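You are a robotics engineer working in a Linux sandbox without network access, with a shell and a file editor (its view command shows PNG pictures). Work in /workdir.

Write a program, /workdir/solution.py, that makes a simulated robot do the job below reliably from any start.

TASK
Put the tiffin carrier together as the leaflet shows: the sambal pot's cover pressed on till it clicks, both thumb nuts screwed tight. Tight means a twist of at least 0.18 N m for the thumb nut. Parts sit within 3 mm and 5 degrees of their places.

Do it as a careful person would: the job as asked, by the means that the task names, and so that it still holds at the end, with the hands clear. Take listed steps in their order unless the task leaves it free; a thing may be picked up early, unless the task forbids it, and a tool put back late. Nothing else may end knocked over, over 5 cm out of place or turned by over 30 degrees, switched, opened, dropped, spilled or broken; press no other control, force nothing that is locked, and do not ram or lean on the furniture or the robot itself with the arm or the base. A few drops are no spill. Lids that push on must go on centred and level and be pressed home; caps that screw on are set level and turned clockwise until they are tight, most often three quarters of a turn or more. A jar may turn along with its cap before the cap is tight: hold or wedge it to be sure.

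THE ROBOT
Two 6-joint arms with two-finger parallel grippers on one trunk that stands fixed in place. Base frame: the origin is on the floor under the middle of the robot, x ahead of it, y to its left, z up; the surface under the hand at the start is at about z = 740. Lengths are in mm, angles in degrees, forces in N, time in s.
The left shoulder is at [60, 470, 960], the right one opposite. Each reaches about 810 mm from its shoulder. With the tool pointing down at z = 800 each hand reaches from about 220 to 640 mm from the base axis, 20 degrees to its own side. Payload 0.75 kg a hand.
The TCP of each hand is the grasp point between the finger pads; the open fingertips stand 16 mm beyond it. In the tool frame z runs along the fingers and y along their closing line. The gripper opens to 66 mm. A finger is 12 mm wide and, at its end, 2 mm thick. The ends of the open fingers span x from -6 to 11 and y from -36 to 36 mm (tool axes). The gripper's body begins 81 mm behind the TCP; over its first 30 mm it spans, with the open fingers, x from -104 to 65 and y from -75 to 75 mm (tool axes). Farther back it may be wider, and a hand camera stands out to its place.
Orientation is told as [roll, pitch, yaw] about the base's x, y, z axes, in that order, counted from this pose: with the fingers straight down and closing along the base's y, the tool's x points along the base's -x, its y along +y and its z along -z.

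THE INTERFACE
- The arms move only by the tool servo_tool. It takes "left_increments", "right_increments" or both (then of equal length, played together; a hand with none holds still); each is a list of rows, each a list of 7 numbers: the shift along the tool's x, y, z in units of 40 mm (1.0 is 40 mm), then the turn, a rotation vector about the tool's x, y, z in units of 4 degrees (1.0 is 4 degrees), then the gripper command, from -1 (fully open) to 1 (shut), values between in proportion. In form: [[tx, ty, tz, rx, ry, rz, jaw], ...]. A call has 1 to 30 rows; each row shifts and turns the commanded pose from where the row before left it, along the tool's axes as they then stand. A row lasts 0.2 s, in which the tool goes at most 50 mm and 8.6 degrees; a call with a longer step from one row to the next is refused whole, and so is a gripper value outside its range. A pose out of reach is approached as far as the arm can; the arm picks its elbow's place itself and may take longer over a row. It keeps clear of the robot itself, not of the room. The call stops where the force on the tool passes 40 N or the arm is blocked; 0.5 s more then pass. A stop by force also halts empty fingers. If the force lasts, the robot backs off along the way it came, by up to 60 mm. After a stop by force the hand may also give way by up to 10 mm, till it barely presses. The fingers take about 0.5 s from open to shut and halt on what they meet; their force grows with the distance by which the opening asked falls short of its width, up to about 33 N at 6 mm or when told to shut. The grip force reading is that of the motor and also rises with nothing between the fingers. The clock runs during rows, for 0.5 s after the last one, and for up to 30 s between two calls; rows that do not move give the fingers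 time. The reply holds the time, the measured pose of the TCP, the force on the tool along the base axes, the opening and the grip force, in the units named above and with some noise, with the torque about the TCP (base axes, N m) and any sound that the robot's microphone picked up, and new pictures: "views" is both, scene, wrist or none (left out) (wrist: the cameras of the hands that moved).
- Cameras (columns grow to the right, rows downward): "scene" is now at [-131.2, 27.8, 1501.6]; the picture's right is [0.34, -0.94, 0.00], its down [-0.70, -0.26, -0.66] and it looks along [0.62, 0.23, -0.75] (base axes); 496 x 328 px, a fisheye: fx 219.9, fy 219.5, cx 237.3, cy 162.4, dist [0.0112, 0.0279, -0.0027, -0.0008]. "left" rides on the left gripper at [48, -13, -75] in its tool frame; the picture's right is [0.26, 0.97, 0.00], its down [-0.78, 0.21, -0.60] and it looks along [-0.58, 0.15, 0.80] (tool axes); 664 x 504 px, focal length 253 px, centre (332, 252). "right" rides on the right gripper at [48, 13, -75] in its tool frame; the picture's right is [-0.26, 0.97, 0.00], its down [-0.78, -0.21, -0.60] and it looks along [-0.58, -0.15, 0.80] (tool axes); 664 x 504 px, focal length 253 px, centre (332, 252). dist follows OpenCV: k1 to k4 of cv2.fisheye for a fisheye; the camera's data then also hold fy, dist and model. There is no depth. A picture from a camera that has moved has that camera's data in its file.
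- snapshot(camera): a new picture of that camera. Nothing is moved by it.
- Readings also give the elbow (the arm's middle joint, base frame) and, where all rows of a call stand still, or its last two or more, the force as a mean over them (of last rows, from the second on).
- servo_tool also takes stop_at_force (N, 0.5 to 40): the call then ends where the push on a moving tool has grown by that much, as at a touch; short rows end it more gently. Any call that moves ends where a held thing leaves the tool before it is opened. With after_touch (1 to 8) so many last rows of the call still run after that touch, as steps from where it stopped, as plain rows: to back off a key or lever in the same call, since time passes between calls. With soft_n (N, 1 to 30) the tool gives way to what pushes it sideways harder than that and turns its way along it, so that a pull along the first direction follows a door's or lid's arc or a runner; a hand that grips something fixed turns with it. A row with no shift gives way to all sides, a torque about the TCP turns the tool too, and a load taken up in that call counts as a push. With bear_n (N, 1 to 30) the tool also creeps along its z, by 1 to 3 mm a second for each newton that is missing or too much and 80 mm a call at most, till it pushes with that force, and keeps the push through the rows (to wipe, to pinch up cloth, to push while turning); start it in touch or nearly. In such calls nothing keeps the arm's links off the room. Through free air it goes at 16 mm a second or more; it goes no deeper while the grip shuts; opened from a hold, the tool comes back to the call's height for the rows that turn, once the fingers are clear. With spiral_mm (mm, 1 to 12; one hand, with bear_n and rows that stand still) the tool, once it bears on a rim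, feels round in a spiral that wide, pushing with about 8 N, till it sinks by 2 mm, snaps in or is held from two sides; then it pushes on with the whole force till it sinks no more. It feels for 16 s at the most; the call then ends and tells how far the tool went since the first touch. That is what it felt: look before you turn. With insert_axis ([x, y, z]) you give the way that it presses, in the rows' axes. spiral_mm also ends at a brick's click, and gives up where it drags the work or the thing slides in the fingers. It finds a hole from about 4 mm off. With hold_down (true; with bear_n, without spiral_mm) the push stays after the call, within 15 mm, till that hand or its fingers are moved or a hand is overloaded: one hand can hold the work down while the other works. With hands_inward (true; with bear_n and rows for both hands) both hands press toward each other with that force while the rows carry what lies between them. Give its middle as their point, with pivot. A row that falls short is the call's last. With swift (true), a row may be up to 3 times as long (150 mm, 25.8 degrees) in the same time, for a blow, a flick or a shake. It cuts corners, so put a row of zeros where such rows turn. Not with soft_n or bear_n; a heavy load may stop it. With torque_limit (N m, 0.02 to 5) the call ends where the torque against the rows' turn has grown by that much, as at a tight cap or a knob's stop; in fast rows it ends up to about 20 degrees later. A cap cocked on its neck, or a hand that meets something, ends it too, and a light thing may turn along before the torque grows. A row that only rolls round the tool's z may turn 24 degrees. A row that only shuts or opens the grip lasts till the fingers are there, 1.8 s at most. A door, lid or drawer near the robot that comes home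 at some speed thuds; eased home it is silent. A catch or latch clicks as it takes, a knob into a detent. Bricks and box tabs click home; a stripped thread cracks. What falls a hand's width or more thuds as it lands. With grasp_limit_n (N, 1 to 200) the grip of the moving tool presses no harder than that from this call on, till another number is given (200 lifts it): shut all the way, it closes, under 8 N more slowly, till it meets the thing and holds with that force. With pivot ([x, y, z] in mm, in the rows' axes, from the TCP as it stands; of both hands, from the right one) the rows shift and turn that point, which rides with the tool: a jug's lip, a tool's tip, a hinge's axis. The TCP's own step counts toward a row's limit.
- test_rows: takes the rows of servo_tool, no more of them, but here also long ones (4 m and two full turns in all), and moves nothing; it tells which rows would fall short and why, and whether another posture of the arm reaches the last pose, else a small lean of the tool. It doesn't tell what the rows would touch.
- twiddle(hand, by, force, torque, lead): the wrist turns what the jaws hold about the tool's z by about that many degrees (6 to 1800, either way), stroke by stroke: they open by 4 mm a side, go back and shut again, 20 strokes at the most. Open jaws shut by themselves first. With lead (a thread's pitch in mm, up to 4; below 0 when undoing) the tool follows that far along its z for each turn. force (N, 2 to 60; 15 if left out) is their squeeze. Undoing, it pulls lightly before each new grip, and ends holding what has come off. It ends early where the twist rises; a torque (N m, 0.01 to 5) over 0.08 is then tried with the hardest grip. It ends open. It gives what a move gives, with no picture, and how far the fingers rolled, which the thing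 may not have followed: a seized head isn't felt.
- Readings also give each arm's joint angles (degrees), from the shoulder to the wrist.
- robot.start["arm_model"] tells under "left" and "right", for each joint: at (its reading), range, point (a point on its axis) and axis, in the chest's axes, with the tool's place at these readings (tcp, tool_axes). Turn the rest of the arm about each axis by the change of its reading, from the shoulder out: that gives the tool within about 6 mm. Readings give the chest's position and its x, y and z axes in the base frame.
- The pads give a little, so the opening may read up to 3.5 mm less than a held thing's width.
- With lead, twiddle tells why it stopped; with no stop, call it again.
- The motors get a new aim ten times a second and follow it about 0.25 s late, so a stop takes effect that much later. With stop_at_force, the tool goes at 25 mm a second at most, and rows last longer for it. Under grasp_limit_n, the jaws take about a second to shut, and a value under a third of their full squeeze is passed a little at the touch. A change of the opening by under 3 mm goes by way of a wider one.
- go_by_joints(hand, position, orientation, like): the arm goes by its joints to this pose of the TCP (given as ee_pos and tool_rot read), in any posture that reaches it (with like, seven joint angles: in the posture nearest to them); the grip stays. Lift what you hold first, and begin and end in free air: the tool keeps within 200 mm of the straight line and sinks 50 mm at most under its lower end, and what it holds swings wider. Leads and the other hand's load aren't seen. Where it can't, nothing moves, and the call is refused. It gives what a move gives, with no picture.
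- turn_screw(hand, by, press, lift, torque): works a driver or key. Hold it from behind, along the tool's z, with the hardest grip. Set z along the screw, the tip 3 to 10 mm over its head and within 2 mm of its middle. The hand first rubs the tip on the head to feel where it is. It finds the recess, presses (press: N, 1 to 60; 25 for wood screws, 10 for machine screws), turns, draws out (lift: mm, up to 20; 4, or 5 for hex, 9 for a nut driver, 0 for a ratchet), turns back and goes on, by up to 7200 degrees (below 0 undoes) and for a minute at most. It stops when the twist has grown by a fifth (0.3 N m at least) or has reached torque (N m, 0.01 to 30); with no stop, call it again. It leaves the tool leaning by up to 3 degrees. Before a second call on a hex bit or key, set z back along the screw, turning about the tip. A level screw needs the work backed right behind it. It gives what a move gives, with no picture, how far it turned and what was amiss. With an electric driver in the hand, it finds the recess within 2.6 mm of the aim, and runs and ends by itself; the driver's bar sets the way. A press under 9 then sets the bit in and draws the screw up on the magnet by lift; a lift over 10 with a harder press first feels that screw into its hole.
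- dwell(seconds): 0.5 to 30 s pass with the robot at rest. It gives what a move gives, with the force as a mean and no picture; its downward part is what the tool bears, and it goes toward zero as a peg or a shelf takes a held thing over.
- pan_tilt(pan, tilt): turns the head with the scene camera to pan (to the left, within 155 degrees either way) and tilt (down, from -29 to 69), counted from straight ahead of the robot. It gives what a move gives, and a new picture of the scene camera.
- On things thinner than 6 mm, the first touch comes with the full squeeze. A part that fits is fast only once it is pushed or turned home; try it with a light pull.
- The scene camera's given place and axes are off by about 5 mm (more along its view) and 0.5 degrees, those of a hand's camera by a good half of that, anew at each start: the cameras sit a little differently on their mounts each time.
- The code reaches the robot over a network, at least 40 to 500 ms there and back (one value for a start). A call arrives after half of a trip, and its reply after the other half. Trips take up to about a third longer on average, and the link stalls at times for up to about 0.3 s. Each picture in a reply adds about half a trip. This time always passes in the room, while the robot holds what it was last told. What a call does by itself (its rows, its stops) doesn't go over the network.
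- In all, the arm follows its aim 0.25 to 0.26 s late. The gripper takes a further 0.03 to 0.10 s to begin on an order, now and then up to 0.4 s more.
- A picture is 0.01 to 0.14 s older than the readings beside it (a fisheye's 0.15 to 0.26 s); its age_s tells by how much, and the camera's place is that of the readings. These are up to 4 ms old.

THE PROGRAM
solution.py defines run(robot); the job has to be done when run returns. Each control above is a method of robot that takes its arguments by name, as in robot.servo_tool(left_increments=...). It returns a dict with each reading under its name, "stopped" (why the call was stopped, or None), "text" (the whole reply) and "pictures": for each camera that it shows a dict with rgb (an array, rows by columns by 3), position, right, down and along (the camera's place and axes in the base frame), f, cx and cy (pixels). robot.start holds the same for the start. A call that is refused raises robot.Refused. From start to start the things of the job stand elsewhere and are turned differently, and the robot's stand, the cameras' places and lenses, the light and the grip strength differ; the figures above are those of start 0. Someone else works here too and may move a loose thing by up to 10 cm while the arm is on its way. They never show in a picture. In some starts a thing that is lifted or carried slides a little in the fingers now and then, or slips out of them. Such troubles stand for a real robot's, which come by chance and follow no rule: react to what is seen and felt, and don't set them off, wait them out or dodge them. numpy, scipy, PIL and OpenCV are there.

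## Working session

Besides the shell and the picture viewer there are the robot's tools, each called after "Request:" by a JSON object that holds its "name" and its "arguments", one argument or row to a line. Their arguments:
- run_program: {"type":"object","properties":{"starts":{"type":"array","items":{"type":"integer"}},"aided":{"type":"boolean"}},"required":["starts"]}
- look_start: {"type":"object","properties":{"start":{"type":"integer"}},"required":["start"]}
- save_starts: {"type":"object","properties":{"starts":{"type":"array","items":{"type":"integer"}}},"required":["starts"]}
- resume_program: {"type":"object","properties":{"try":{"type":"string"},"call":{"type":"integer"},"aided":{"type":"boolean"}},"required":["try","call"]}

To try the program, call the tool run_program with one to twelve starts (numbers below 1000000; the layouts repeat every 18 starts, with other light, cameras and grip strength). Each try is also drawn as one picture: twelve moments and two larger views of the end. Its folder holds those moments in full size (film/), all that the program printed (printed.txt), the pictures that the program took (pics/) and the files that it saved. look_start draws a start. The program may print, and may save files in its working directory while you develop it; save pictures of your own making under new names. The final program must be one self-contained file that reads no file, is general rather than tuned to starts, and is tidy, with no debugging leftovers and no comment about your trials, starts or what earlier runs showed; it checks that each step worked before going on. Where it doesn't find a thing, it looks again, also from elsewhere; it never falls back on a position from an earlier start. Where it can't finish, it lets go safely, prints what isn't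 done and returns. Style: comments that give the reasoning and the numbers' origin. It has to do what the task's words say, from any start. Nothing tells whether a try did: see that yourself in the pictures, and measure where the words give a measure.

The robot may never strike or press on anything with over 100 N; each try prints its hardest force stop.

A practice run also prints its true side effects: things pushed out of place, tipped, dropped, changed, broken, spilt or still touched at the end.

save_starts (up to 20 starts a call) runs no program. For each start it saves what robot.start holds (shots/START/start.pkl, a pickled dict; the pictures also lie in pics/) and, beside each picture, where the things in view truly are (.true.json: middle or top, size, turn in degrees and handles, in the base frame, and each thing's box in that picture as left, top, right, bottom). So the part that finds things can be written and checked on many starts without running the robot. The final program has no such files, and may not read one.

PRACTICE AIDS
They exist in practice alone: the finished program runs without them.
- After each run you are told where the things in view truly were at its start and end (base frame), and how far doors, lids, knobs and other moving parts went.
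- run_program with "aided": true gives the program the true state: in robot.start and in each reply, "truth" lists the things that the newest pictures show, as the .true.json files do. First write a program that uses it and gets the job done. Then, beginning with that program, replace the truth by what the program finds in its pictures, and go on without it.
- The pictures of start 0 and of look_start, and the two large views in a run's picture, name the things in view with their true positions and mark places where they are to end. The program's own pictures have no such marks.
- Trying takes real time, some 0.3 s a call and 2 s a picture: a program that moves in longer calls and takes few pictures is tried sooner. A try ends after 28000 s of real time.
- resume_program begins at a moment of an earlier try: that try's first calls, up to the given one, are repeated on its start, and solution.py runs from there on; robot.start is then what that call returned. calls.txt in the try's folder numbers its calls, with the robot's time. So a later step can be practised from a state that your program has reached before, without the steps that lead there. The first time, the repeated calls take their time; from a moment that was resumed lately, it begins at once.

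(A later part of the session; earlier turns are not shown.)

```bash
cd /workdir; cat src/50_room*
```

```text
# ----------------------------------------------------------------------------
# Keeping clear, and getting about
# ----------------------------------------------------------------------------

PLATFORM = 185, 840   # the front and the top of the slab that the arms stand on
FOREARM_RADIUS = 55
ELBOW_ROOM = 15       # both arms stray, so they are kept so many mm farther from each other than from things


def beside_forearm(frame, points):
    """How far these points are from the forearm that begins at this frame."""
    x, y, z = apply(inverse(frame), points).T
    return np.sqrt((x - x.clip(0, FOREARM)) ** 2 + y ** 2 + z ** 2) - FOREARM_RADIUS


class Clearance:
    """Tells for joint angles how near the arm, and its load, come to anything else.

    `shapes` are pairs of a kind and a pose.  The `other` arm counts where it is, and with
    its hand rolled by each of the angles `rolls`."""

    def __init__(self, arm, opening, shapes, other=None, rolls=(0,)):
        self.arm, self.other, self.body = arm, other, hand_body(arm.sign, opening)
        self.points = np.vstack([apply(T, kind.points) for kind, T in shapes] + [np.zeros((1, 3))])
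        self.load = apply(arm.grip, arm.held.kind.points[::2]) if arm.held else np.zeros((1, 3))
        if other:
            frames, hand = joint_frames(other.shoulder, other.q), hand_body(other.sign, max(other.width, other.opening))
            self.other_hand = np.vstack([apply(frames[-1] @ about(2, roll), hand.points) for roll in rolls])
            self.other_forearm = apply(frames[2], np.linspace((0, 0, 0), (FOREARM, 0, 0), 16))

    def tree(self):
        return cKDTree(self.points)

    def of_hand(self, T):
        """The hand's part, without the table.  Its bulk is less well known than
        the fingers are, and swings wider, so it is taken as 5 mm larger."""
        x, _, z = apply(T, self.body.corners.reshape(-1, 3)).T
        room = min(np.maximum(x - PLATFORM[0], z - PLATFORM[1]).min(), x.min() - 60, 40.0)
        local = apply(inverse(T), self.points)
        local = local[np.all(np.abs(local + [20, 0, 110]) < [130, 120, 170], axis=1)]
        if not len(local):
            return room
        gaps = self.body.distance(local).min(1)
        return min(gaps[:-4].min(), gaps[-4:].min() - 5, room)

    def of_forearm(self, q):
        return beside_forearm(joint_frames(self.arm.shoulder, q)[2], self.points[::3]).min()

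    def between_arms(self, q):
        frames = joint_frames(self.arm.shoulder, q)
        if not self.other or np.linalg.norm(self.other_hand[0] - frames[-1][:3, 3]) > 600:
            return 40.0
        least = 40.0 + ELBOW_ROOM
        for points, girth in ((self.other_hand, 0), (self.other_forearm, FOREARM_RADIUS)):
            local = apply(inverse(frames[-1]), points)
            least = min(least, min(self.body.distance(local).min(), beside_forearm(frames[2], points).min()) - girth)
            if self.arm.held:
                least = min(least, cdist(local[::3], self.load[::3]).min() - girth - 5)
        return least - ELBOW_ROOM

    def __call__(self, q):
        frames = joint_frames(self.arm.shoulder, q)
        load = apply(frames[-1], self.load)
        x, y, z = np.vstack([apply(frames[-1], self.body.corners.reshape(-1, 3)), load]).T
        # The table lies below, and the room's walls stand beyond it.
        return min(self.of_hand(frames[-1]), self.tree.query(load, distance_upper_bound=40)[0].min(),
                   self.of_forearm(q), self.between_arms(q),
                   z.min() - TRAY_FLOOR, 820 - x.max(), 640 - np.abs(y).max())

    def along(self, way, floor):
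        """The least clearance on the way through these joint angles; the test ends below `floor`."""
        least = 40.0
        for a, b in zip(way, way[1:]):
            # A degree of each joint moves the hand by at most about so many mm.
            count = int(np.linalg.norm((b - a) * [11, 11, 8, 4, 4, 2]) / 18) + 1
            for k in range(count):
                least = min(least, self(a + (b - a) * (k + 1) / count))
                if least < floor:
                    return least
        return least


def raised(arm, q, height):
    """The joint angles for the same pose lifted to this height, and drawn in as far as that needs."""
    T = arm.tcp_at(q)
    T[2, 3] = max(T[2, 3], height)
    inward = unit((arm.shoulder - T[:3, 3]) * [1, 1, 0])
    found = (arm.reach(shift(*inward * mm) @ T) for mm in range(0, 200, 10))
    return next((q for q in found if q is not None), q)


def ways_between(arm, start, goal):
    """Ways to the goal's joint angles, the short ones first: straight; lifted at one end or both;
    and with a step back along the fingers, or toward the arm's own side, at one end."""
    def asides(q):
        T = arm.tcp_at(q)
        found = map(arm.reach, (T @ shift(z=-70), shift(y=80 * arm.sign) @ T, shift(x=-60, y=50 * arm.sign) @ T, shift(x=60) @ T))
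        return [q for q in found if q is not None]

    yield [goal]
    for first, last in [(start, goal), *[(q, goal) for q in asides(start)], *[(start, q) for q in asides(goal)]]:
        for height in (860, 930, 1000, 1070):
            up, over = raised(arm, first, height), raised(arm, last, height)
            drawn_in = (up + over) / 2 + [0, -25, 20, 0, 5, 0]
            for middle in ([up], [over], [up, over], [up, drawn_in, over]):
                yield [first, *middle, last, goal]


def route(arm, goal, clearance):
    """Joint angles to pass on the way to the goal's: the shortest way that keeps 20 mm
    clear, or else the clearest.  None if every way comes too near to something."""
    if clearance(goal) < 0:
        return None
    enough = min(20, clearance(arm.q) - 1, clearance(goal) - 1)
    best, most = None, min(8, enough - 3)
    for count, way in enumerate(ways_between(arm, arm.q, goal)):
        least = clearance.along([arm.q, *way], most)
        if least > most:
            best, most = way, least
        if most >= enough or best and count >= 16:   # steps aside are for need only
            break
    return best


# ----------------------------------------------------------------------------
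# The room: the arms, the things, and the pictures that tell where they are
# ----------------------------------------------------------------------------

# This line of sight from a hand's camera (tool axes) passes well clear of the fingers.
SIGHT = unit(np.array([-0.27, 0, 0.96]))
CALIBRATED = spread(0.8, 0.25)   # how far a calibrated camera may be from where it is thought to be
PLAY = spread((0.6, 0.6, 0.4), (0.4, 0.4, 0.6))   # an eye is 1 mm wider than its rod all round


def standing(mm, degrees):
    """The doubt of a thing on a level floor: it may only shift and turn."""
    return spread((mm, mm, 0.3), (0.2, 0.2, degrees))


class Room:
    def __init__(self, robot, things):
        self.robot = robot
        self.arms = [Arm(robot, "left"), Arm(robot, "right")]
        self.arms[0].other, self.arms[1].other = self.arms[::-1]
        self.things, self.pictures, self.belief = list(things), [], None
        self.front = None      # the x of the table's front edge
        self.site = None       # where the carrier is to be built
        self.frame, self.fitted = None, []   # the carrier as far as it is built
        self.rng = np.random.default_rng(0)
        self.failures = 0      # of the present step; with each, chance has more say in the choice of a grasp

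    def known(self, *but):
        return [thing for thing in self.things if thing.stay and thing not in but]

    def shapes(self, *but):
        return [(thing.kind, thing.pose) for thing in self.known(*but)]

    def top(self):
        """The carrier's uppermost tier or its lid, which shows well, in a list of one or none."""
        return [thing for thing in self.fitted if thing.kind.outline in (tier_outline, lid_outline)][-1:]

    def floor_at(self, place):
        for tray in self.known():
            if tray.kind is TRAY and np.all(np.abs(apply(inverse(tray.pose), (*place[:2], 0))[:2]) < (150, 160)):
                return TRAY_FLOOR
        return TABLE

    def footing(self, kind, T, mm, degrees):
        """The guess and the doubt for a thing that rests at about T.  It stands level on the
        floor there, unless it is so near to a tray's rim that it may lean on it."""
        floor, points = self.floor_at(T[:3, 3]), apply(T, kind.points)
        leans = any(cdist(apply(tray.pose, TRAY.points), points).min() < 9 for tray in self.known() if tray.kind is TRAY)
        if leans or abs(T[2, 3] - floor) > 7 or tilt(T) > 4:
            return T, spread((mm, mm, 2), (1.5, 1.5, degrees))
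        return shift(*T[:2, 3], floor) @ about(2, heading(T)), standing(mm, degrees)

    def clearance(self, arm):
        return Clearance(arm, max(arm.width, arm.opening), self.shapes(arm.held), arm.other)

    def travel(self, arm, goal):
        """Takes the arm to these joint angles, with the other one out of the way."""
        self.park(arm.other)
        way = route(arm, goal, self.clearance(arm))
        if way is None:
            raise Trouble(f"there is no clear way for the {arm.side} arm")
        arm.go(way)

    def make_way(self, arm, down, up):
        """Parks the other arm if it is near where this hand is about to go, straight down and up."""
        clearance = Clearance(arm, max(arm.width, arm.opening) + 8, [], arm.other)
        way = [joints_for(arm.shoulder, shift(z=z) @ arm.tcp) for z in np.linspace(-down, up, 9)]
        if min(clearance.between_arms(q) for q in [arm.q, *way]) < 3:
            log('   MAKE WAY')
            self.park(arm.other)

    @staticmethod
    def parking(arm):
        """High over the arm's own corner of the table."""
        return shift(310, 400 * arm.sign, 1020) @ DOWN

    def is_parked(self, arm):
        return np.linalg.norm(arm.miss(self.parking(arm))[:3]) < 40

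    def park(self, arm):
        if not self.is_parked(arm):
            way = route(arm, joints_for(arm.shoulder, self.parking(arm)), self.clearance(arm))
            if way is None:
                raise Trouble(f"there is no clear way back for the {arm.side} arm")
            arm.go(way)

    def renew(self, thing, T, doubt):
        """The thing has moved or may have, so earlier pictures no longer tell where it is."""
        thing.stay = Stay(T, doubt)

    def stir(self, mm=1.0, degrees=0.7):
        """The carrier has been touched and may have slid by about so much."""
        frame = self.frame
        self.renew(frame, shift(*frame.pose[:2, 3], TABLE) @ about(2, heading(frame.pose)), standing(mm, degrees))
        for thing in self.fitted:
            thing.stay = Stay(thing.seat, PLAY, frame.stay)

    def adjust(self, *fresh, rounds=1):
        pictures = [picture for picture in self.pictures if picture.sightings]
        # The first pictures, from all over the table, and the latest are enough for the calibration.
        pictures = list(dict.fromkeys([*pictures[:26], *pictures[-36:], *fresh]))
        return [Adjustment(self.arms, pictures, [thing.stay for thing in self.known()]) for _ in range(rounds)][-1]

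    def photograph(self, arm):
        picture = Picture(arm, self.robot.snapshot(camera=arm.side)["pictures"][arm.side], self.arms)
        self.pictures.append(picture)
        return picture

    def sight(self, picture, thing):
        """Fits the thing's outline where it should be, and failing that in a wider round."""
        if thing.holder:
            thing.holder.grip = inverse(thing.holder.tcp) @ thing.stay.pose
        doubt = self.adjust(picture).doubt(picture, thing.stay) + np.diag(spread(0.2, 0.1) ** 2)
        for wider in (1.5, 4):
            record(self, picture, thing, doubt * wider ** 2)
            sighting = best_sighting(picture, thing.kind, thing.stay.pose, doubt * wider ** 2, self.known(thing), self.rng)
            log('   look', self.pictures.index(picture), picture.arm.side, thing.name, 'match %.2f share %.2f' % (sighting.match, sighting.share), to_twist(inverse(thing.stay.pose) @ sighting.pose) * [1, 1, 1, 57, 57, 57] if sighting.match else '', 'sd %.1f' % np.sqrt(np.trace(doubt[:3, :3])))
            if sighting.is_good:
                sighting.stay = thing.stay
                picture.sightings.append(sighting)
                return True
        return False

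    def look(self, arm, things):
        """Takes a picture and returns those of the things that are found in it."""
        picture = self.photograph(arm)
        found = [thing for thing in things if self.sight(picture, thing)]
        self.belief = self.adjust(rounds=3)
        for thing in things:
            if thing.holder:
                thing.holder.grip = inverse(thing.holder.tcp) @ thing.stay.pose
        keep(self, picture, things, found)
        picture.shelve()
        return found

    def viewpoints(self, arm, point):
        """Joint angles, drawn by lot, from which the arm's camera has this point before it."""
        toward = point - arm.shoulder
        facing_it, clearance = about(2, np.degrees(np.arctan2(toward[1], toward[0]))), self.clearance(arm)
        for lean, side, yaw, far in self.rng.uniform((-5, -45, -170, 115), (70, 45, 170, 270), (600, 4)):
            turn = (facing_it @ about(1, -lean) @ about(0, side) @ about(2, yaw) @ DOWN)[:3, :3]
            q = arm.reach(pose(turn, point - turn @ (arm.mount[:3, 3] + far * SIGHT)), 3)
            if q is not None and clearance(q) > 15:
                yield q

    def measure(self, thing, bases, points, within, movers, views=1):
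        """Looks till it is known within so many mm how these points of the thing (its axes)
        lie to the last of `bases`; the other bases help to find that one.

        Each time the view is taken that promises most.  The arms `movers` go where they
        are needed.  The thing has to show in at least so many `views`."""
        pair, seen, still = [thing, *bases[-1:]], [], list(self.arms)
        places = apply(thing.pose, points)
        moves = np.array([np.hstack([sign * adjoint(shift(*-place) @ part.pose)[:3] for part, sign in zip(pair, (1, -1))])
                          for place in places]) * [[1], [1], [0.5]]

        def blur(covariance):
            return np.sqrt(np.einsum("kij,jl,kil->k", moves, covariance, moves).max())

        def promise(arm, q):
            view = View(arm, q - arm.offset, self.arms)
            weights = block_diag(*[view.foresee(part, self.known(part)) for part in pair])
            camera = np.vstack([adjoint(inverse(part.pose) @ view.camera) for part in pair]) * CALIBRATED
            gain = covariance @ weights.T
            noise = np.eye(len(weights)) + weights @ (covariance + camera @ camera.T) @ weights.T
            # Going somewhere has to be worth a sixth of the error, and more if it is far.
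            effort = np.abs(q - arm.q).sum()
            return blur(covariance - gain @ np.linalg.solve(noise, gain.T)) * (1 + 0.15 * (effort > 0) + effort / 2500)

        self.belief = self.adjust()
        for _ in range(views + 5):
            covariance = self.belief.covariance(*[part.stay for part in pair])
            if blur(covariance) < within and seen.count(thing) >= views and pair[-1] in seen:
                log('  measured blur %.2f' % blur(covariance), *[truth(self, part) for part in pair])
                return
            choices = [(promise(arm, arm.q), arm, arm.q) for arm in still]
            if not choices or min(choice[0] for choice in choices) > min(within, 0.9 * blur(covariance)):
                choices += [(promise(arm, q), arm, q) for arm in movers
                            for q in itertools.islice(self.viewpoints(arm, places.mean(0)), 40)]
            for hope, arm, q in sorted(choices, key=lambda choice: choice[0])[:6]:
                way = route(arm, q, self.clearance(arm)) if np.any(q != arm.q) else []
                if way is not None:
                    log('   view', arm.side, 'blur %.2f -> %.2f' % (blur(covariance), hope), 'moves' if way else 'stays')
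                    arm.go(way)
                    seen += self.look(arm, [*bases, thing])
                    still = [other for other in still if other is not arm]
                    break
        if thing not in seen or pair[-1] not in seen or blur(self.belief.covariance(*[part.stay for part in pair])) > 2 * within:
            raise Trouble(f"the {thing.name if thing not in seen else pair[-1].name} is not to be seen where it should be")
```

```bash
cd /workdir; cat src/60_finding*
```

```text
# ----------------------------------------------------------------------------
# Finding the things
# ----------------------------------------------------------------------------

CELL = 2.5   # mm; the plan of the table has cells of this size
PLAN = np.stack(np.meshgrid(np.arange(140, 880, CELL), np.arange(-660, 660, CELL), indexing="ij"), -1)


class Plan:
    """The edges in some pictures, laid onto level planes over the table and averaged.  Only
    an edge that truly lies at a plane's height falls on the same spot from every side."""

    def __init__(self, pictures, blur):
        self.pictures, self.blur, self.layers = pictures, blur, {}

    def layer(self, z):
        if z not in self.layers:
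            points = np.dstack([PLAN, np.full(PLAN.shape[:2], z)])
            total, weights = 0, 0.01
            for picture in self.pictures:
                local = apply(inverse(picture.camera), points)
                pixels = picture.project(local).astype(np.float32)
                slopes = sample(picture.slopes, pixels)
                across = np.stack([np.sum(slopes * step, -1) for step in np.gradient(pixels, axis=(0, 1))], -1)
                shown = picture.shows(points[::4, ::4].reshape(-1, 3), []).reshape(points[::4, ::4].shape[:2])
                weight = cv2.resize(np.float32(shown), points.shape[1::-1]) * (300 / np.linalg.norm(local, axis=2)) ** 3
                total += doubled(unit(across)) * (np.sum(slopes ** 2, -1) * weight)[..., None]
                weights += weight
            self.layers[z] = cv2.GaussianBlur(np.float32(total / weights[..., None]), (0, 0), self.blur / CELL)
        return self.layers[z]

    def likely(self, kind, floor, angles):
        """Poses at which the kind's outline, as seen from above, lies on edges; the best first."""
        eye = np.array([0.01, 0.01, 1e5])
        edges = kind.edges(eye)
        edges = edges[(np.abs(edges[:, 5]) < 0.1) & ~kind.hides(edges[:, :3], eye, -0.6)]
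        edges = edges[::len(edges) // 80 + 1]
        rim, (rows, columns) = int(np.abs(edges[:, :2]).sum(1).max() / CELL) + 1, PLAN.shape[:2]
        heights = np.round((floor + edges[:, 2]) / 3) * 3
        layers = {z: np.pad(self.layer(z), [(rim, rim), (rim, rim), (0, 0)]) for z in set(heights)}
        best, turn = np.zeros((2, rows, columns), np.float32)
        for angle in angles:
            cells = np.round(apply(about(2, angle), edges[:, :3])[:, :2] / CELL).astype(int) + rim
            normals = np.float32(doubled(apply(about(2, angle + 90), edges[:, 3:6])))
            mark = sum(cv2.transform(layers[z][i:i + rows, j:j + columns], normal[None])
                       for (i, j), z, normal in zip(cells, heights, normals)) / len(edges)
            turn[mark > best], best = angle, np.maximum(best, mark)
        while best.max() > 0.08:
            cell = np.unravel_index(best.argmax(), best.shape)
            yield shift(*PLAN[cell], floor) @ about(2, float(turn[cell]))
            best[np.linalg.norm(PLAN - PLAN[cell], axis=2) < 8 + kind.radius / 4] = 0

    def front_edge(self):
        """The x of the table's edge: the nearest long line along y that is almost as clear as any.
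        Whatever else may be taken for it lies on the table, so a mistake is on the safe side."""
        lines = self.layer(TABLE)[PLAN[:, 0, 0] < 340][:, np.abs(PLAN[0, :, 1]) < 420, 0]
        marks = cv2.dilate(lines, np.ones((5, 1))).mean(1)   # the table may stand a little askew
        return PLAN[np.argmax(marks > 0.8 * marks.max()) + 2, 0, 0]


ON_A_FLOOR = (TABLE + TRAY_FLOOR) / 2
# Colours as log(red / green) and log(green / blue), taken from pictures under several lights.
TINTS = {SLOTTED_TIER: (-0.1, 0.24), PLAIN_TIER: (0.2, 0.7), SEATED_TIER: (0.24, 0.07)}
RED = 0.65   # by the first of those figures the divider and the cover lie over 0.8, all else under 0.5
# From these poses an arm sees its half of the table: x, y to its own side, z, and turns about z, y and x.
OUTLOOKS = np.array([(330, 300, 1010, 0, 0, 0), (430, 300, 1010, 0, -5, 0), (420, 430, 1000, -90, 5, 0),
                     (440, 280, 1000, -90, -12, 0), (400, 150, 1010, -50, -12, 0), (330, 110, 1010, 0, 0, -15),
                     (480, 130, 1020, 0, -15, -15)])


def look_around(room):
    """Pictures of the whole table; after the first time, from poses that differ by lot."""
    pictures, stray = [], np.array([40, 40, 15, 25, 8, 8]) * bool(room.pictures)
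    for arm in room.arms:
        room.park(arm.other)
        arm.set_opening(OPEN)
        for outlook in OUTLOOKS + stray * room.rng.uniform(-1, 1, OUTLOOKS.shape):
            x, y, z, yaw, lean, roll = outlook * [1, arm.sign, 1, arm.sign, 1, arm.sign]
            q = arm.reach(shift(x, y, z) @ about(2, yaw) @ about(1, lean) @ about(0, roll) @ DOWN)
            way = None if q is None else route(arm, q, room.clearance(arm))
            if way:
                arm.go(way)
                pictures.append(room.photograph(arm))
        room.park(arm)
    return pictures


def clearest(pictures, kind, T, others, count):
    """The pictures that show most of a thing at T, and from nearest: at least half of it from 600 mm."""
    marks = {picture: picture.edges_of(kind, T, others)[1] ** 2 / np.linalg.norm(picture.camera[:3, 3] - T[:3, 3])
             for picture in pictures}
    return [picture for picture in sorted(pictures, key=marks.get)[::-1][:count] if marks[picture] > 0.5 ** 2 / 600]


def tint(pictures, kind, T, others=()):
    """The colour of a thing's body at T, between its foot and its rim."""
    points, colours = kind.points[np.abs(kind.points[:, 2] / kind.height - 0.51) < 0.36], [np.zeros((1, 3))]
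    for picture in pictures:
        front = apply(T, points[~kind.hides(points, apply(inverse(T), picture.camera[:3, 3]), -0.3)])
        front = front[picture.shows(front, others)]
        if len(front):
            colours.append(sample(picture.rgb, picture.project(apply(inverse(picture.camera), front))[None])[0])
    return np.median(-np.diff(np.log(np.vstack(colours) + 4.0)), axis=0)


def calibrate(room, pictures):
    """The hands are read some degrees wrong, so the pictures do not agree at first.  The tiers
    and the lid are plain enough in single pictures; finding them in all others puts that right."""
    rough, finds = np.diag(spread((5, 5, 10), (3, 3, 7)) ** 2), []
    for picture in pictures:
        plan = Plan([picture], 4)
        for kind in (PLAIN_TIER, LID):
            for T in itertools.islice(plan.likely(kind, ON_A_FLOOR, range(0, 180, 10)), 2):
                sighting = best_sighting(picture, kind, T, rough, [], room.rng)
                if sighting.merit > 0.7 and sighting.share > 0.6:
                    finds.append((sighting, kind))
    for first, kind in sorted(finds, key=lambda find: -find[0].merit):
        T = first.picture.camera @ first.seen
        thing = next((thing for thing in room.things if thing.kind.outline is kind.outline and not thing.stay), None)
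        if thing and all(np.linalg.norm((other.pose - T)[:2, 3]) > 80 for other in room.known()):
            room.renew(thing, shift(*T[:2, 3], ON_A_FLOOR) @ about(2, heading(T)), spread((40, 40, 2.5), (0.5, 0.5, 10)))
            first.stay = thing.stay
            first.picture.sightings.append(first)
            room.adjust(rounds=3)
            # Pictures taken in much the same posture are wrong in the same way, so they come first.
            views = sorted(clearest(pictures, kind, thing.pose, room.known(thing), 9), key=lambda view: (
                view.arm is not first.picture.arm, np.abs(view.reading - first.picture.reading).sum()))
            if sum(room.sight(view, thing) for view in views if view is not first.picture) < 2:
                for picture in pictures:
                    picture.sightings = [s for s in picture.sightings if s.stay is not thing.stay]
                thing.stay = None
            room.adjust(rounds=3)


def find_furniture(room, plan):
    """The table's edge, the trays and the leaflet, which all stand about square to the robot."""
    room.front = plan.front_edge()
    room.things = [thing for thing in room.things if thing.kind in GRASPS]
    for kind, name, count in ((TRAY, "tray", 2), (LEAFLET, "leaflet", 1)):
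        places = []
        for T in plan.likely(kind, TABLE, np.arange(-24, 24, 1.5)):
            if all(np.linalg.norm((T - other)[:2, 3]) > 290 for other in places):
                places.append(T)
                room.things.append(Thing(name, kind))
                room.renew(room.things[-1], T, standing(4, 1))
            if len(places) == count:
                break
    # Now it is known which floor each thing stands on.
    for thing in room.known():
        if thing.kind in GRASPS:
            thing.stay.expect(*room.footing(thing.kind, thing.pose, 40, 10))
    room.adjust(rounds=3)


def best_place(room, plan, kind, hints, floors):
    """Tries an outline at the hints and at the likeliest free places on these floors.
    Returns the pose on which several pictures agree best, or None if they agree on none."""
    others = room.known()
    taken = cKDTree(np.vstack([apply(other.pose, other.kind.points) for other in others if other.kind in GRASPS] + [[0, 0, 0]]))
    angles, body = [0] if kind.is_round else range(0, 180, 5), kind.points[kind.points[:, 2] > 8]

    def free(floor):
        places = (T for T in itertools.islice(plan.likely(kind, floor, angles), 60) if T[0, 3] > room.front - 60)
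        return itertools.islice((T for T in places if np.mean(taken.query(apply(T, body))[0] < 6) < 0.25), 6)

    best, most, doubt = None, 0.56, np.diag(spread((2.5, 2.5, 3), (1.5, 1.5, 3)) ** 2)
    for T in itertools.chain(hints, *map(free, floors)):
        views = clearest(plan.pictures, kind, T, others, 4)
        if kind in (DIVIDER, COVER) and tint(views, kind, T, others)[0] < RED:
            continue
        merits = [best_sighting(view, kind, T, doubt, others, room.rng).merit for view in views]
        mark = sum(sorted(np.clip(merits, 0, 1))[-3:]) / np.clip(len(views), 2, 3)
        log('   place', T[:3, 3], 'mark %.2f' % mark, len(views))
        if mark > most:
            best, most = T, mark
        if most > 0.8:
            break
    return best


def search(room, plan, thing):
    """A lost thing may be on the table, on a tray, or on top of the carrier."""
    floors = [ON_A_FLOOR] + [top.pose[2, 3] + (9 if top.kind is LID else 4) for top in room.top() if thing.kind.radius < 60]
    log('search', thing.name)
    T = best_place(room, plan, thing.kind, thing.hints, floors)
    if T is not None:
        room.renew(thing, T, spread((4, 4, 3), (1, 1, 5)))
        for picture in clearest(plan.pictures, thing.kind, T, room.known(thing), 4):
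            room.sight(picture, thing)
        room.adjust(rounds=2)
        thing.stay.expect(*room.footing(thing.kind, thing.pose, 10, 10))


def find_carrier(room, plan):
    """Finds the carrier again by its uppermost big part."""
    top = (room.top() or [room.frame])[0]
    before, seat = top.pose, inverse(room.frame.pose) @ top.pose
    stays = {thing: thing.stay for thing in [room.frame, *room.fitted]}
    for thing in stays:
        thing.stay = None
    T = best_place(room, plan, top.kind, [before], [before[2, 3]])
    for thing, stay in stays.items():
        thing.stay = stay
    if T is not None:
        T = min(twins(top.kind, T), key=lambda twin: np.abs(twin - before)[:3, :3].sum())
        room.frame.stay.pose = T @ inverse(seat)
        room.stir(4, 4)
        for picture in clearest(plan.pictures, top.kind, top.pose, room.known(top), 4):
            room.sight(picture, top)


def tell_apart(tiers, pictures):
    """The tiers have one outline; the stays of those just found are dealt out by colour."""
    stays = [tier.stay for tier in tiers]
    tints = {stay: tint(clearest(pictures, PLAIN_TIER, stay.pose, [], 5), PLAIN_TIER, stay.pose) for stay in stays if stay}
    order = min(itertools.permutations(stays), key=lambda order: sum(
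        np.sum((tints[stay] - TINTS[tier.kind]) ** 2) for tier, stay in zip(tiers, order) if stay))
    for tier, stay in zip(tiers, order):
        tier.stay = stay


def refine(room):
    """Close pictures with the wrist turned in many ways tell how each camera sits on its hand."""
    big = [thing for thing in room.known() if thing.kind in (*TINTS, LID)]
    for arm in room.arms:
        mark = min(big, key=lambda thing: np.linalg.norm(thing.pose[:2, 3] - (380, 220 * arm.sign)))
        choices, taken = list(itertools.islice(room.viewpoints(arm, mark.pose[:3, 3]), 40)), [arm.q]
        for _ in range(5):
            taken.append(max(choices + [arm.q], key=lambda q: min(np.linalg.norm((q - old) * [1, 1, 1, 1, 1, 0.6]) for old in taken)))
        for q in sorted(taken[1:], key=lambda q: q[5]):
            way = route(arm, q, room.clearance(arm))
            if way:
                arm.go(way)
                room.look(arm, big)
        room.park(arm)
    log('REFINED', *['\n  %s %s' % (thing.name, truth(room, thing)) for thing in big], *['\n  %s' % np.r_[a.offset, to_twist(inverse(a.told_mount) @ a.mount)[:3]] for a in room.arms])


def survey(room):
    """Finds all things anew, and looks up to three times for any that are missing."""
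    for thing in room.known(room.frame, *room.fitted):
        if thing.kind in GRASPS:
            thing.hints, thing.stay = [thing.pose, *thing.hints[-3:]], None
    for again in range(3):
        lost = [thing for thing in room.things if not thing.stay]
        pictures, first = look_around(room), room.front is None
        if first:
            calibrate(room, pictures)
            if len(room.known()) < 2:
                continue
            find_furniture(room, Plan(pictures, 3))
        plan = Plan(pictures, 2.5)
        if room.frame and not again:
            find_carrier(room, plan)
        for thing in lost:
            if not thing.stay:
                search(room, plan, thing)
        tell_apart([thing for thing in lost if thing.kind in TINTS], pictures)
        room.adjust(rounds=3)
        if first:
            refine(room)
            find_furniture(room, Plan(pictures, 3))
        for picture in pictures:
            picture.shelve()
        log('SURVEY', room.front, *['\n  %s %s' % (thing.name, truth(room, thing) if thing.stay else 'LOST') for thing in room.things])
        if len(room.known()) == len(room.things):
            return
```

```bash
cd /workdir; cat src/70_handling*
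```

```text
# ----------------------------------------------------------------------------
# Taking hold of things and setting them down
# ----------------------------------------------------------------------------

PAD = np.array([4.0, 0, 9])   # the middle of the fingertips' pads, in tool axes
HOVER = 70   # mm above a grasp: the thing is in the camera's view, the fingers are clear of it
FOOT = np.array([(1, 0, 0), (-1, 0, 0), (0, 0.5, 0)])   # times a thing's radius: points that tell how it stands


class Grasp:
    """A way to hold a thing: the pads close on `point` (its axes) along the thing's y
    turned by `angle`.  The hand may roll about the thing's x and lean about the closing
    line; its fingertips stay above `lowest`.  `cost` tells how much less safe a hold it is."""

    def __init__(self, point, width, opening, angle=0, lean=0, roll=0, lowest=0, cost=0, pad=PAD):
        self.width, self.opening, self.cost = width, opening, cost + abs(lean) / 12 + abs(roll) / 10
        self.point, self.letting = np.array(point, float), width + 8   # it is let go by 4 mm a side
        T = shift(*point) @ about(2, angle) @ about(0, roll) @ about(1, lean) @ DOWN @ shift(*-np.array(pad))
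        tips = apply(T, [(-2, 0, 16), (10, 0, 16)])[:, 2].min()
        self.tool = shift(z=max(lowest - tips, 0)) @ T


LEANS = (0, 15, -15, 30, -30, 42, -42)
# A tier is pinched at its wall, half way between the eyes, so that the hand passes between the rods.
TIER_GRASPS = [Grasp(apply(about(2, off), (0, 53.4, 36)), 2.2, 26, off + flip, lean, cost=abs(off) / 20)
               for off in (0, 12, -12, 22, -22, 32, -32) for flip in (0, 180) for lean in LEANS[:5]]
GRASPS = {
    SLOTTED_TIER: TIER_GRASPS, PLAIN_TIER: TIER_GRASPS, SEATED_TIER: TIER_GRASPS,
    FRAME: [Grasp((ROD_X, 0, 110), 6, 36, angle, lean, cost=2 * abs(np.cos(np.radians(angle))))
            for angle in range(0, 360, 30) for lean in (*LEANS, 55, -55)],
    DIVIDER: [Grasp((x, 0, 26), 3, 22, 0, lean, cost=abs(x) / 25) for x in (0, 16, -16, 24, -24, 32, -32) for lean in LEANS],
    POT: [Grasp((0, 0, 24), 44, opening, 0, lean) for lean in LEANS for opening in (64, 53)],
    COVER: [Grasp((0, 0, 5), 50, opening, 0, lean, lowest=2.5) for lean in LEANS for opening in (OPEN, 59)],
    # A nut is held on the wrist's axis, so that it can be turned.
    NUT: [Grasp((0, 0, 11), 25, opening, 0, lean, lowest=6, pad=(0, 0, 9)) for lean in LEANS for opening in (46, 35)],
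    LID: [Grasp((0, 0, 18), 20, 42, angle, lean, lowest=12) for angle in range(0, 180, 20) for lean in LEANS],
    HANDLE: [Grasp((0, 0, 40), 17.6, 40, 0, lean, roll) for lean in LEANS for roll in (0, 20, -20, 40, -40)],
}


def twins(kind, T):
    """The poses in which a thing looks just as it does at T."""
    return [T @ about(2, angle) for angle in range(0, 360, 15 if kind.is_round else 180)]


def best_hold(arm, kind, T, grasp, lift, clearance):
    """Of a thing's twin poses, the one at which this grasp has most room, down at the
    thing and `lift` mm above it; and a mark for that room, below 0 if there is too little."""
    best, most = None, -1
    for twin in twins(kind, T):
        tool = twin @ grasp.tool
        ends = [arm.reach(tool, 2), arm.reach(shift(z=lift) @ tool, 2)]
        if ends[0] is None or ends[1] is None:
            continue
        spare = np.min([np.minimum(q - JOINT_RANGE[:, 0], JOINT_RANGE[:, 1] - q) for q in ends])
        gap = min(clearance.of_hand(shift(z=up) @ tool) for up in (0, 25, 60) if up <= lift)
        mark = min(gap, 9) + min(spare, 20) / 4 + min(np.cos(np.radians(ends[0][5])), 0)
        if gap > 2.5 and mark > most and clearance.of_forearm(ends[0]) > 5:
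            best, most = twin, mark
    return best, most


def choose_grasp(room, thing, start, goal, lift, arms, grasps=None):
    """The arm and the grasp that do best both where the thing is and at its goal."""
    best, most, shapes = None, -np.inf, room.shapes(thing)
    for arm in arms:
        at_start = functools.cache(lambda opening: Clearance(arm, opening, [*shapes, (thing.kind, start)]))
        at_goal = functools.cache(lambda opening: Clearance(arm, opening, shapes))
        for grasp in grasps or GRASPS[thing.kind]:
            first = best_hold(arm, thing.kind, start, grasp, HOVER, at_start(grasp.opening))[1]
            if first >= 0 and first - grasp.cost > most:
                second = best_hold(arm, thing.kind, goal, grasp, lift, at_goal(grasp.letting))[1]
                mark = (min(first, second) + (first + second) / 2) / 2 - grasp.cost - room.failures * room.rng.random()
                if second >= 0 and mark > most:
                    best, most = (arm, grasp), mark
    return best


def hold_at(room, arm, thing, T, grasp, lift):
    """The twin of T at which the grasp fits best."""
    shapes = room.shapes(thing) + [(thing.kind, T)] * (not thing.holder)
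    twin, _ = best_hold(arm, thing.kind, T, grasp, lift, Clearance(arm, grasp.letting if thing.holder else grasp.opening, shapes))
    if twin is None:
        raise Trouble(f"the {arm.side} hand has no room at the {thing.name}")
    return twin


def to_clear_rods(room, thing):
    """How far a thing has to rise till it is free of the carrier's rods; 0 if it is not near them."""
    if room.frame in (None, thing):
        return 0
    points = apply(inverse(room.frame.pose) @ thing.pose, thing.kind.points)
    near = np.hypot(np.abs(points[:, 0]) - ROD_X, points[:, 1]) < 14
    return np.max(ROD_TOP + 15 - points[near, 2], initial=0)


def pick(room, arm, thing, grasp):
    """Looks at the thing from above, takes it, lifts it off and sees that it has come along."""
    arm.set_opening(OPEN)
    room.renew(thing, *room.footing(thing.kind, hold_at(room, arm, thing, thing.pose, grasp, HOVER), 2, 1.5))
    room.travel(arm, arm.reach(shift(z=HOVER) @ thing.pose @ grasp.tool))
    room.measure(thing, [], FOOT * thing.kind.radius, 3, [arm.other])
    tool = thing.pose @ grasp.tool
    room.make_way(arm, HOVER, 0)
    arm.set_opening(grasp.opening)
    # The fingertips stop just over the thing to take aim, and to see that it is still there.
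    above = shift(z=min(thing.kind.height - grasp.point[2], 25) + 16) @ tool
    arm.steer(above, PAD)
    arm.settle(above, PAD, within=1.2, height=4)
    if not room.look(arm, [thing]):
        room.measure(thing, [], FOOT * thing.kind.radius, 3, [arm.other])
        room.make_way(arm, HOVER, HOVER)
    tool = thing.pose @ grasp.tool
    arm.steer(tool, PAD, touching=True)
    arm.settle(tool, PAD, within=1.2, height=1.5, touching=True)
    miss = arm.miss(tool, PAD)
    log('pick', thing.name, arm.side, 'miss', miss * [1, 1, 1, 57, 57, 57], np.round(arm.q))
    if np.linalg.norm(miss[:3]) > 4:
        raise Trouble(f"the {arm.side} hand did not get down round the {thing.name}")
    arm.set_opening(0)
    log('   width', arm.width, arm.reply[arm.side + '_finger_force'])
    if not grasp.width - 4.5 < arm.width < grasp.width + 3:
        raise Trouble(f"the fingers closed to {arm.width:.0f} mm on the {thing.name}")
    # Closing centres the thing between the fingers.
    grip = inverse(arm.tcp) @ thing.pose
    arm.held, arm.grasp, arm.grip, thing.holder = thing, grasp, shift(y=-apply(grip, grasp.point)[1]) @ grip, arm
    if thing in room.fitted:
        room.fitted.remove(thing)
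    arm.steer(shift(z=20) @ arm.tcp, pace=8, touching=True)
    arm.steer(shift(z=max(HOVER - 20, to_clear_rods(room, thing))) @ arm.tcp, touching=True)
    study(room, arm, [], FOOT * thing.kind.radius, 6, views=1)


def study(room, arm, bases, points, within, slid=2.5, views=2):
    """Measures how these points of the held thing lie to the last of `bases`.  Since it was
    last seen it may have `slid` along the pads by so many mm, and turned by as many degrees;
    a round thing has no weight to one side that would turn it much."""
    carry = adjoint(inverse(arm.grip) @ shift(*PAD))
    slide = spread((slid, slid / 2, slid), slid / 3 if arm.held.kind.is_round else slid)
    room.renew(arm.held, arm.held.pose, carry * slide ** 2 @ carry.T + np.diag(CALIBRATED ** 2))
    room.measure(arm.held, bases, points, within, [arm.other], views)


def enter(arm, goal, point, depth):
    """Takes the held thing from just above `goal`, where it first meets its partner, to so
    many mm below.  `point` (the thing's axes) is what has to be in the right place.

    The stroke is made by the shoulder alone, which moves the hand almost straight
    down and scatters least; the start is set off by the stroke's slant."""
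    point, tool = apply(arm.grip, point), goal @ inverse(arm.grip)
    end = joints_for(arm.shoulder, tool)
    arm.settle(arm.tcp_at(end - arm.drop_of(6, point)), point, within=0.6, height=3)
    miss = arm.miss(tool, point)
    log('   settled', arm.miss(arm.tcp_at(end - arm.drop_of(6, point)), point) * [1, 1, 1, 57, 57, 57])
    arm.follow([arm.q + arm.drop_of(depth - miss[2], point)], pace=2, touching=True)
    log('   entered', arm.miss(tool, point) * [1, 1, 1, 57, 57, 57])


def lower(arm, goal):
    """Lets the held thing down toward its goal and 3 mm beyond, or more if the joints stick.  The arm
    yields about a mm for each newton, so it is sent no more than 15 mm ahead of where it has got to.
    Returns how high above its goal the thing has come to rest."""
    point, tool = arm.grip[:3, 3], goal @ inverse(arm.grip)
    height, stalls = -arm.miss(tool, point)[2], 0
    while height > 0.7 and stalls < (3 if height > 2.5 else 2):
        arm.steer(shift(z=max(height - 15, -3 - 2.5 * stalls)) @ tool, point, pace=6, touching=True)
        before, height = height, -arm.miss(tool, point)[2]
        stalls = stalls + 1 if before - height < 1.5 else 0
        log('   lower', arm.miss(tool, point) * [1, 1, 1, 57, 57, 57], arm.reply[arm.side + '_wrist_force'], arm.width)
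    return height


def release(arm, opening, lift):
    """Lets go without a jerk and draws the hand straight up."""
    arm.follow([arm.q], touching=True)
    arm.let_go()
    arm.set_opening(opening)
    arm.steer(shift(z=lift) @ arm.tcp, touching=True)


def carry(room, arm, T):
    """Brings the held thing to this pose."""
    q = arm.reach(T @ inverse(arm.grip))
    if q is None:
        raise Trouble(f"the {arm.side} arm cannot bring the {arm.held.name} to its place")
    room.travel(arm, q)


def set_down(room, arm, place):
    """Stands the held thing on the table or a tray."""
    thing = arm.held
    place = hold_at(room, arm, thing, place, arm.grasp, HOVER)
    carry(room, arm, shift(z=30) @ place)
    study(room, arm, [], FOOT * thing.kind.radius, 3, views=1)
    room.make_way(arm, 30, HOVER)
    height = lower(arm, place)
    if height > 6:
        raise Trouble(f"the {thing.name} came to rest {height:.0f} mm above its place")
    release(arm, arm.grasp.letting, HOVER)
    room.renew(thing, place, standing(3, 3))
    room.measure(thing, [], FOOT * thing.kind.radius, 2.5, room.arms)


def free_places(room, thing):
    """Level places for a thing, clear of the others and of the carrier's site, the best first."""
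    others = cKDTree(np.vstack([apply(T, kind.points) for kind, T in room.shapes(thing)])[:, :2])
    site, places = cKDTree(apply(room.site, FRAME.points)[:, :2]), []
    plan = thing.kind.points[np.unique(np.round(thing.kind.points[:, :2] / 7), axis=0, return_index=True)[1]]
    for x, y in itertools.product(range(280, 620, 15), range(-495, 496, 15)):
        if others.query((x, y))[0] > 15:
            far = min(np.linalg.norm((x, y) - arm.shoulder[:2]) for arm in room.arms)
            for angle in (0,) if thing.kind.is_round else (0, 45, 90, 135):
                T = shift(x, y, room.floor_at((x, y))) @ about(2, angle)
                points = apply(T, plan)[:, :2]
                gap, off = (min(tree.query(points, distance_upper_bound=most)[0].min(), most) for tree, most in ((others, 50), (site, 100)))
                if gap > 10 and off > (65 if thing.kind is NUT else 40) and points[:, 0].min() > room.front + 15:
                    places.append((np.linalg.norm(T[:3, 3] - thing.pose[:3, 3]) / 8 + max(far - 480, 0) / 2 - gap - off / 2, T))
    # Places close to one that has been tried would fail for the same reason.
    tried = []
    for _, T in sorted(places, key=lambda place: place[0]):
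        if all(np.abs(apply(T, FOOT * 60) - apply(before, FOOT * 60)).max() > 35 for before in tried):
            tried.append(T)
            yield T


def set_aside(room, thing, suits=lambda T: True):
    """Moves a thing to a free place near by that `suits` what comes next."""
    for T in itertools.islice(filter(suits, free_places(room, thing)), 60):
        way = choose_grasp(room, thing, thing.pose, T, HOVER, room.arms)
        if way:
            log('aside', thing.name, T[:3, 3], way[0].side)
            pick(room, way[0], thing, way[1])
            set_down(room, way[0], T)
            return
    raise Trouble(f"there is no place to move the {thing.name} to")


def fetch(room, thing, goal, lift, arms, grasps=None):
    """Picks a thing up with a grasp that also serves at its goal.  Where there is none,
    it is first put down elsewhere.  Returns the arm, and the twin of the goal that suits it."""
    def way_from(T):
        return choose_grasp(room, thing, T, goal, lift, arms, grasps)
    if not way_from(thing.pose):
        set_aside(room, thing, way_from)
    way = way_from(thing.pose)
    if not way:
        raise Trouble(f"no hand can take the {thing.name} to its place")
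    arm, grasp = way
    log('fetch', thing.name, arm.side, grasp.point, grasp.cost)
    pick(room, arm, thing, grasp)
    return arm, hold_at(room, arm, thing, goal, grasp, lift)
```

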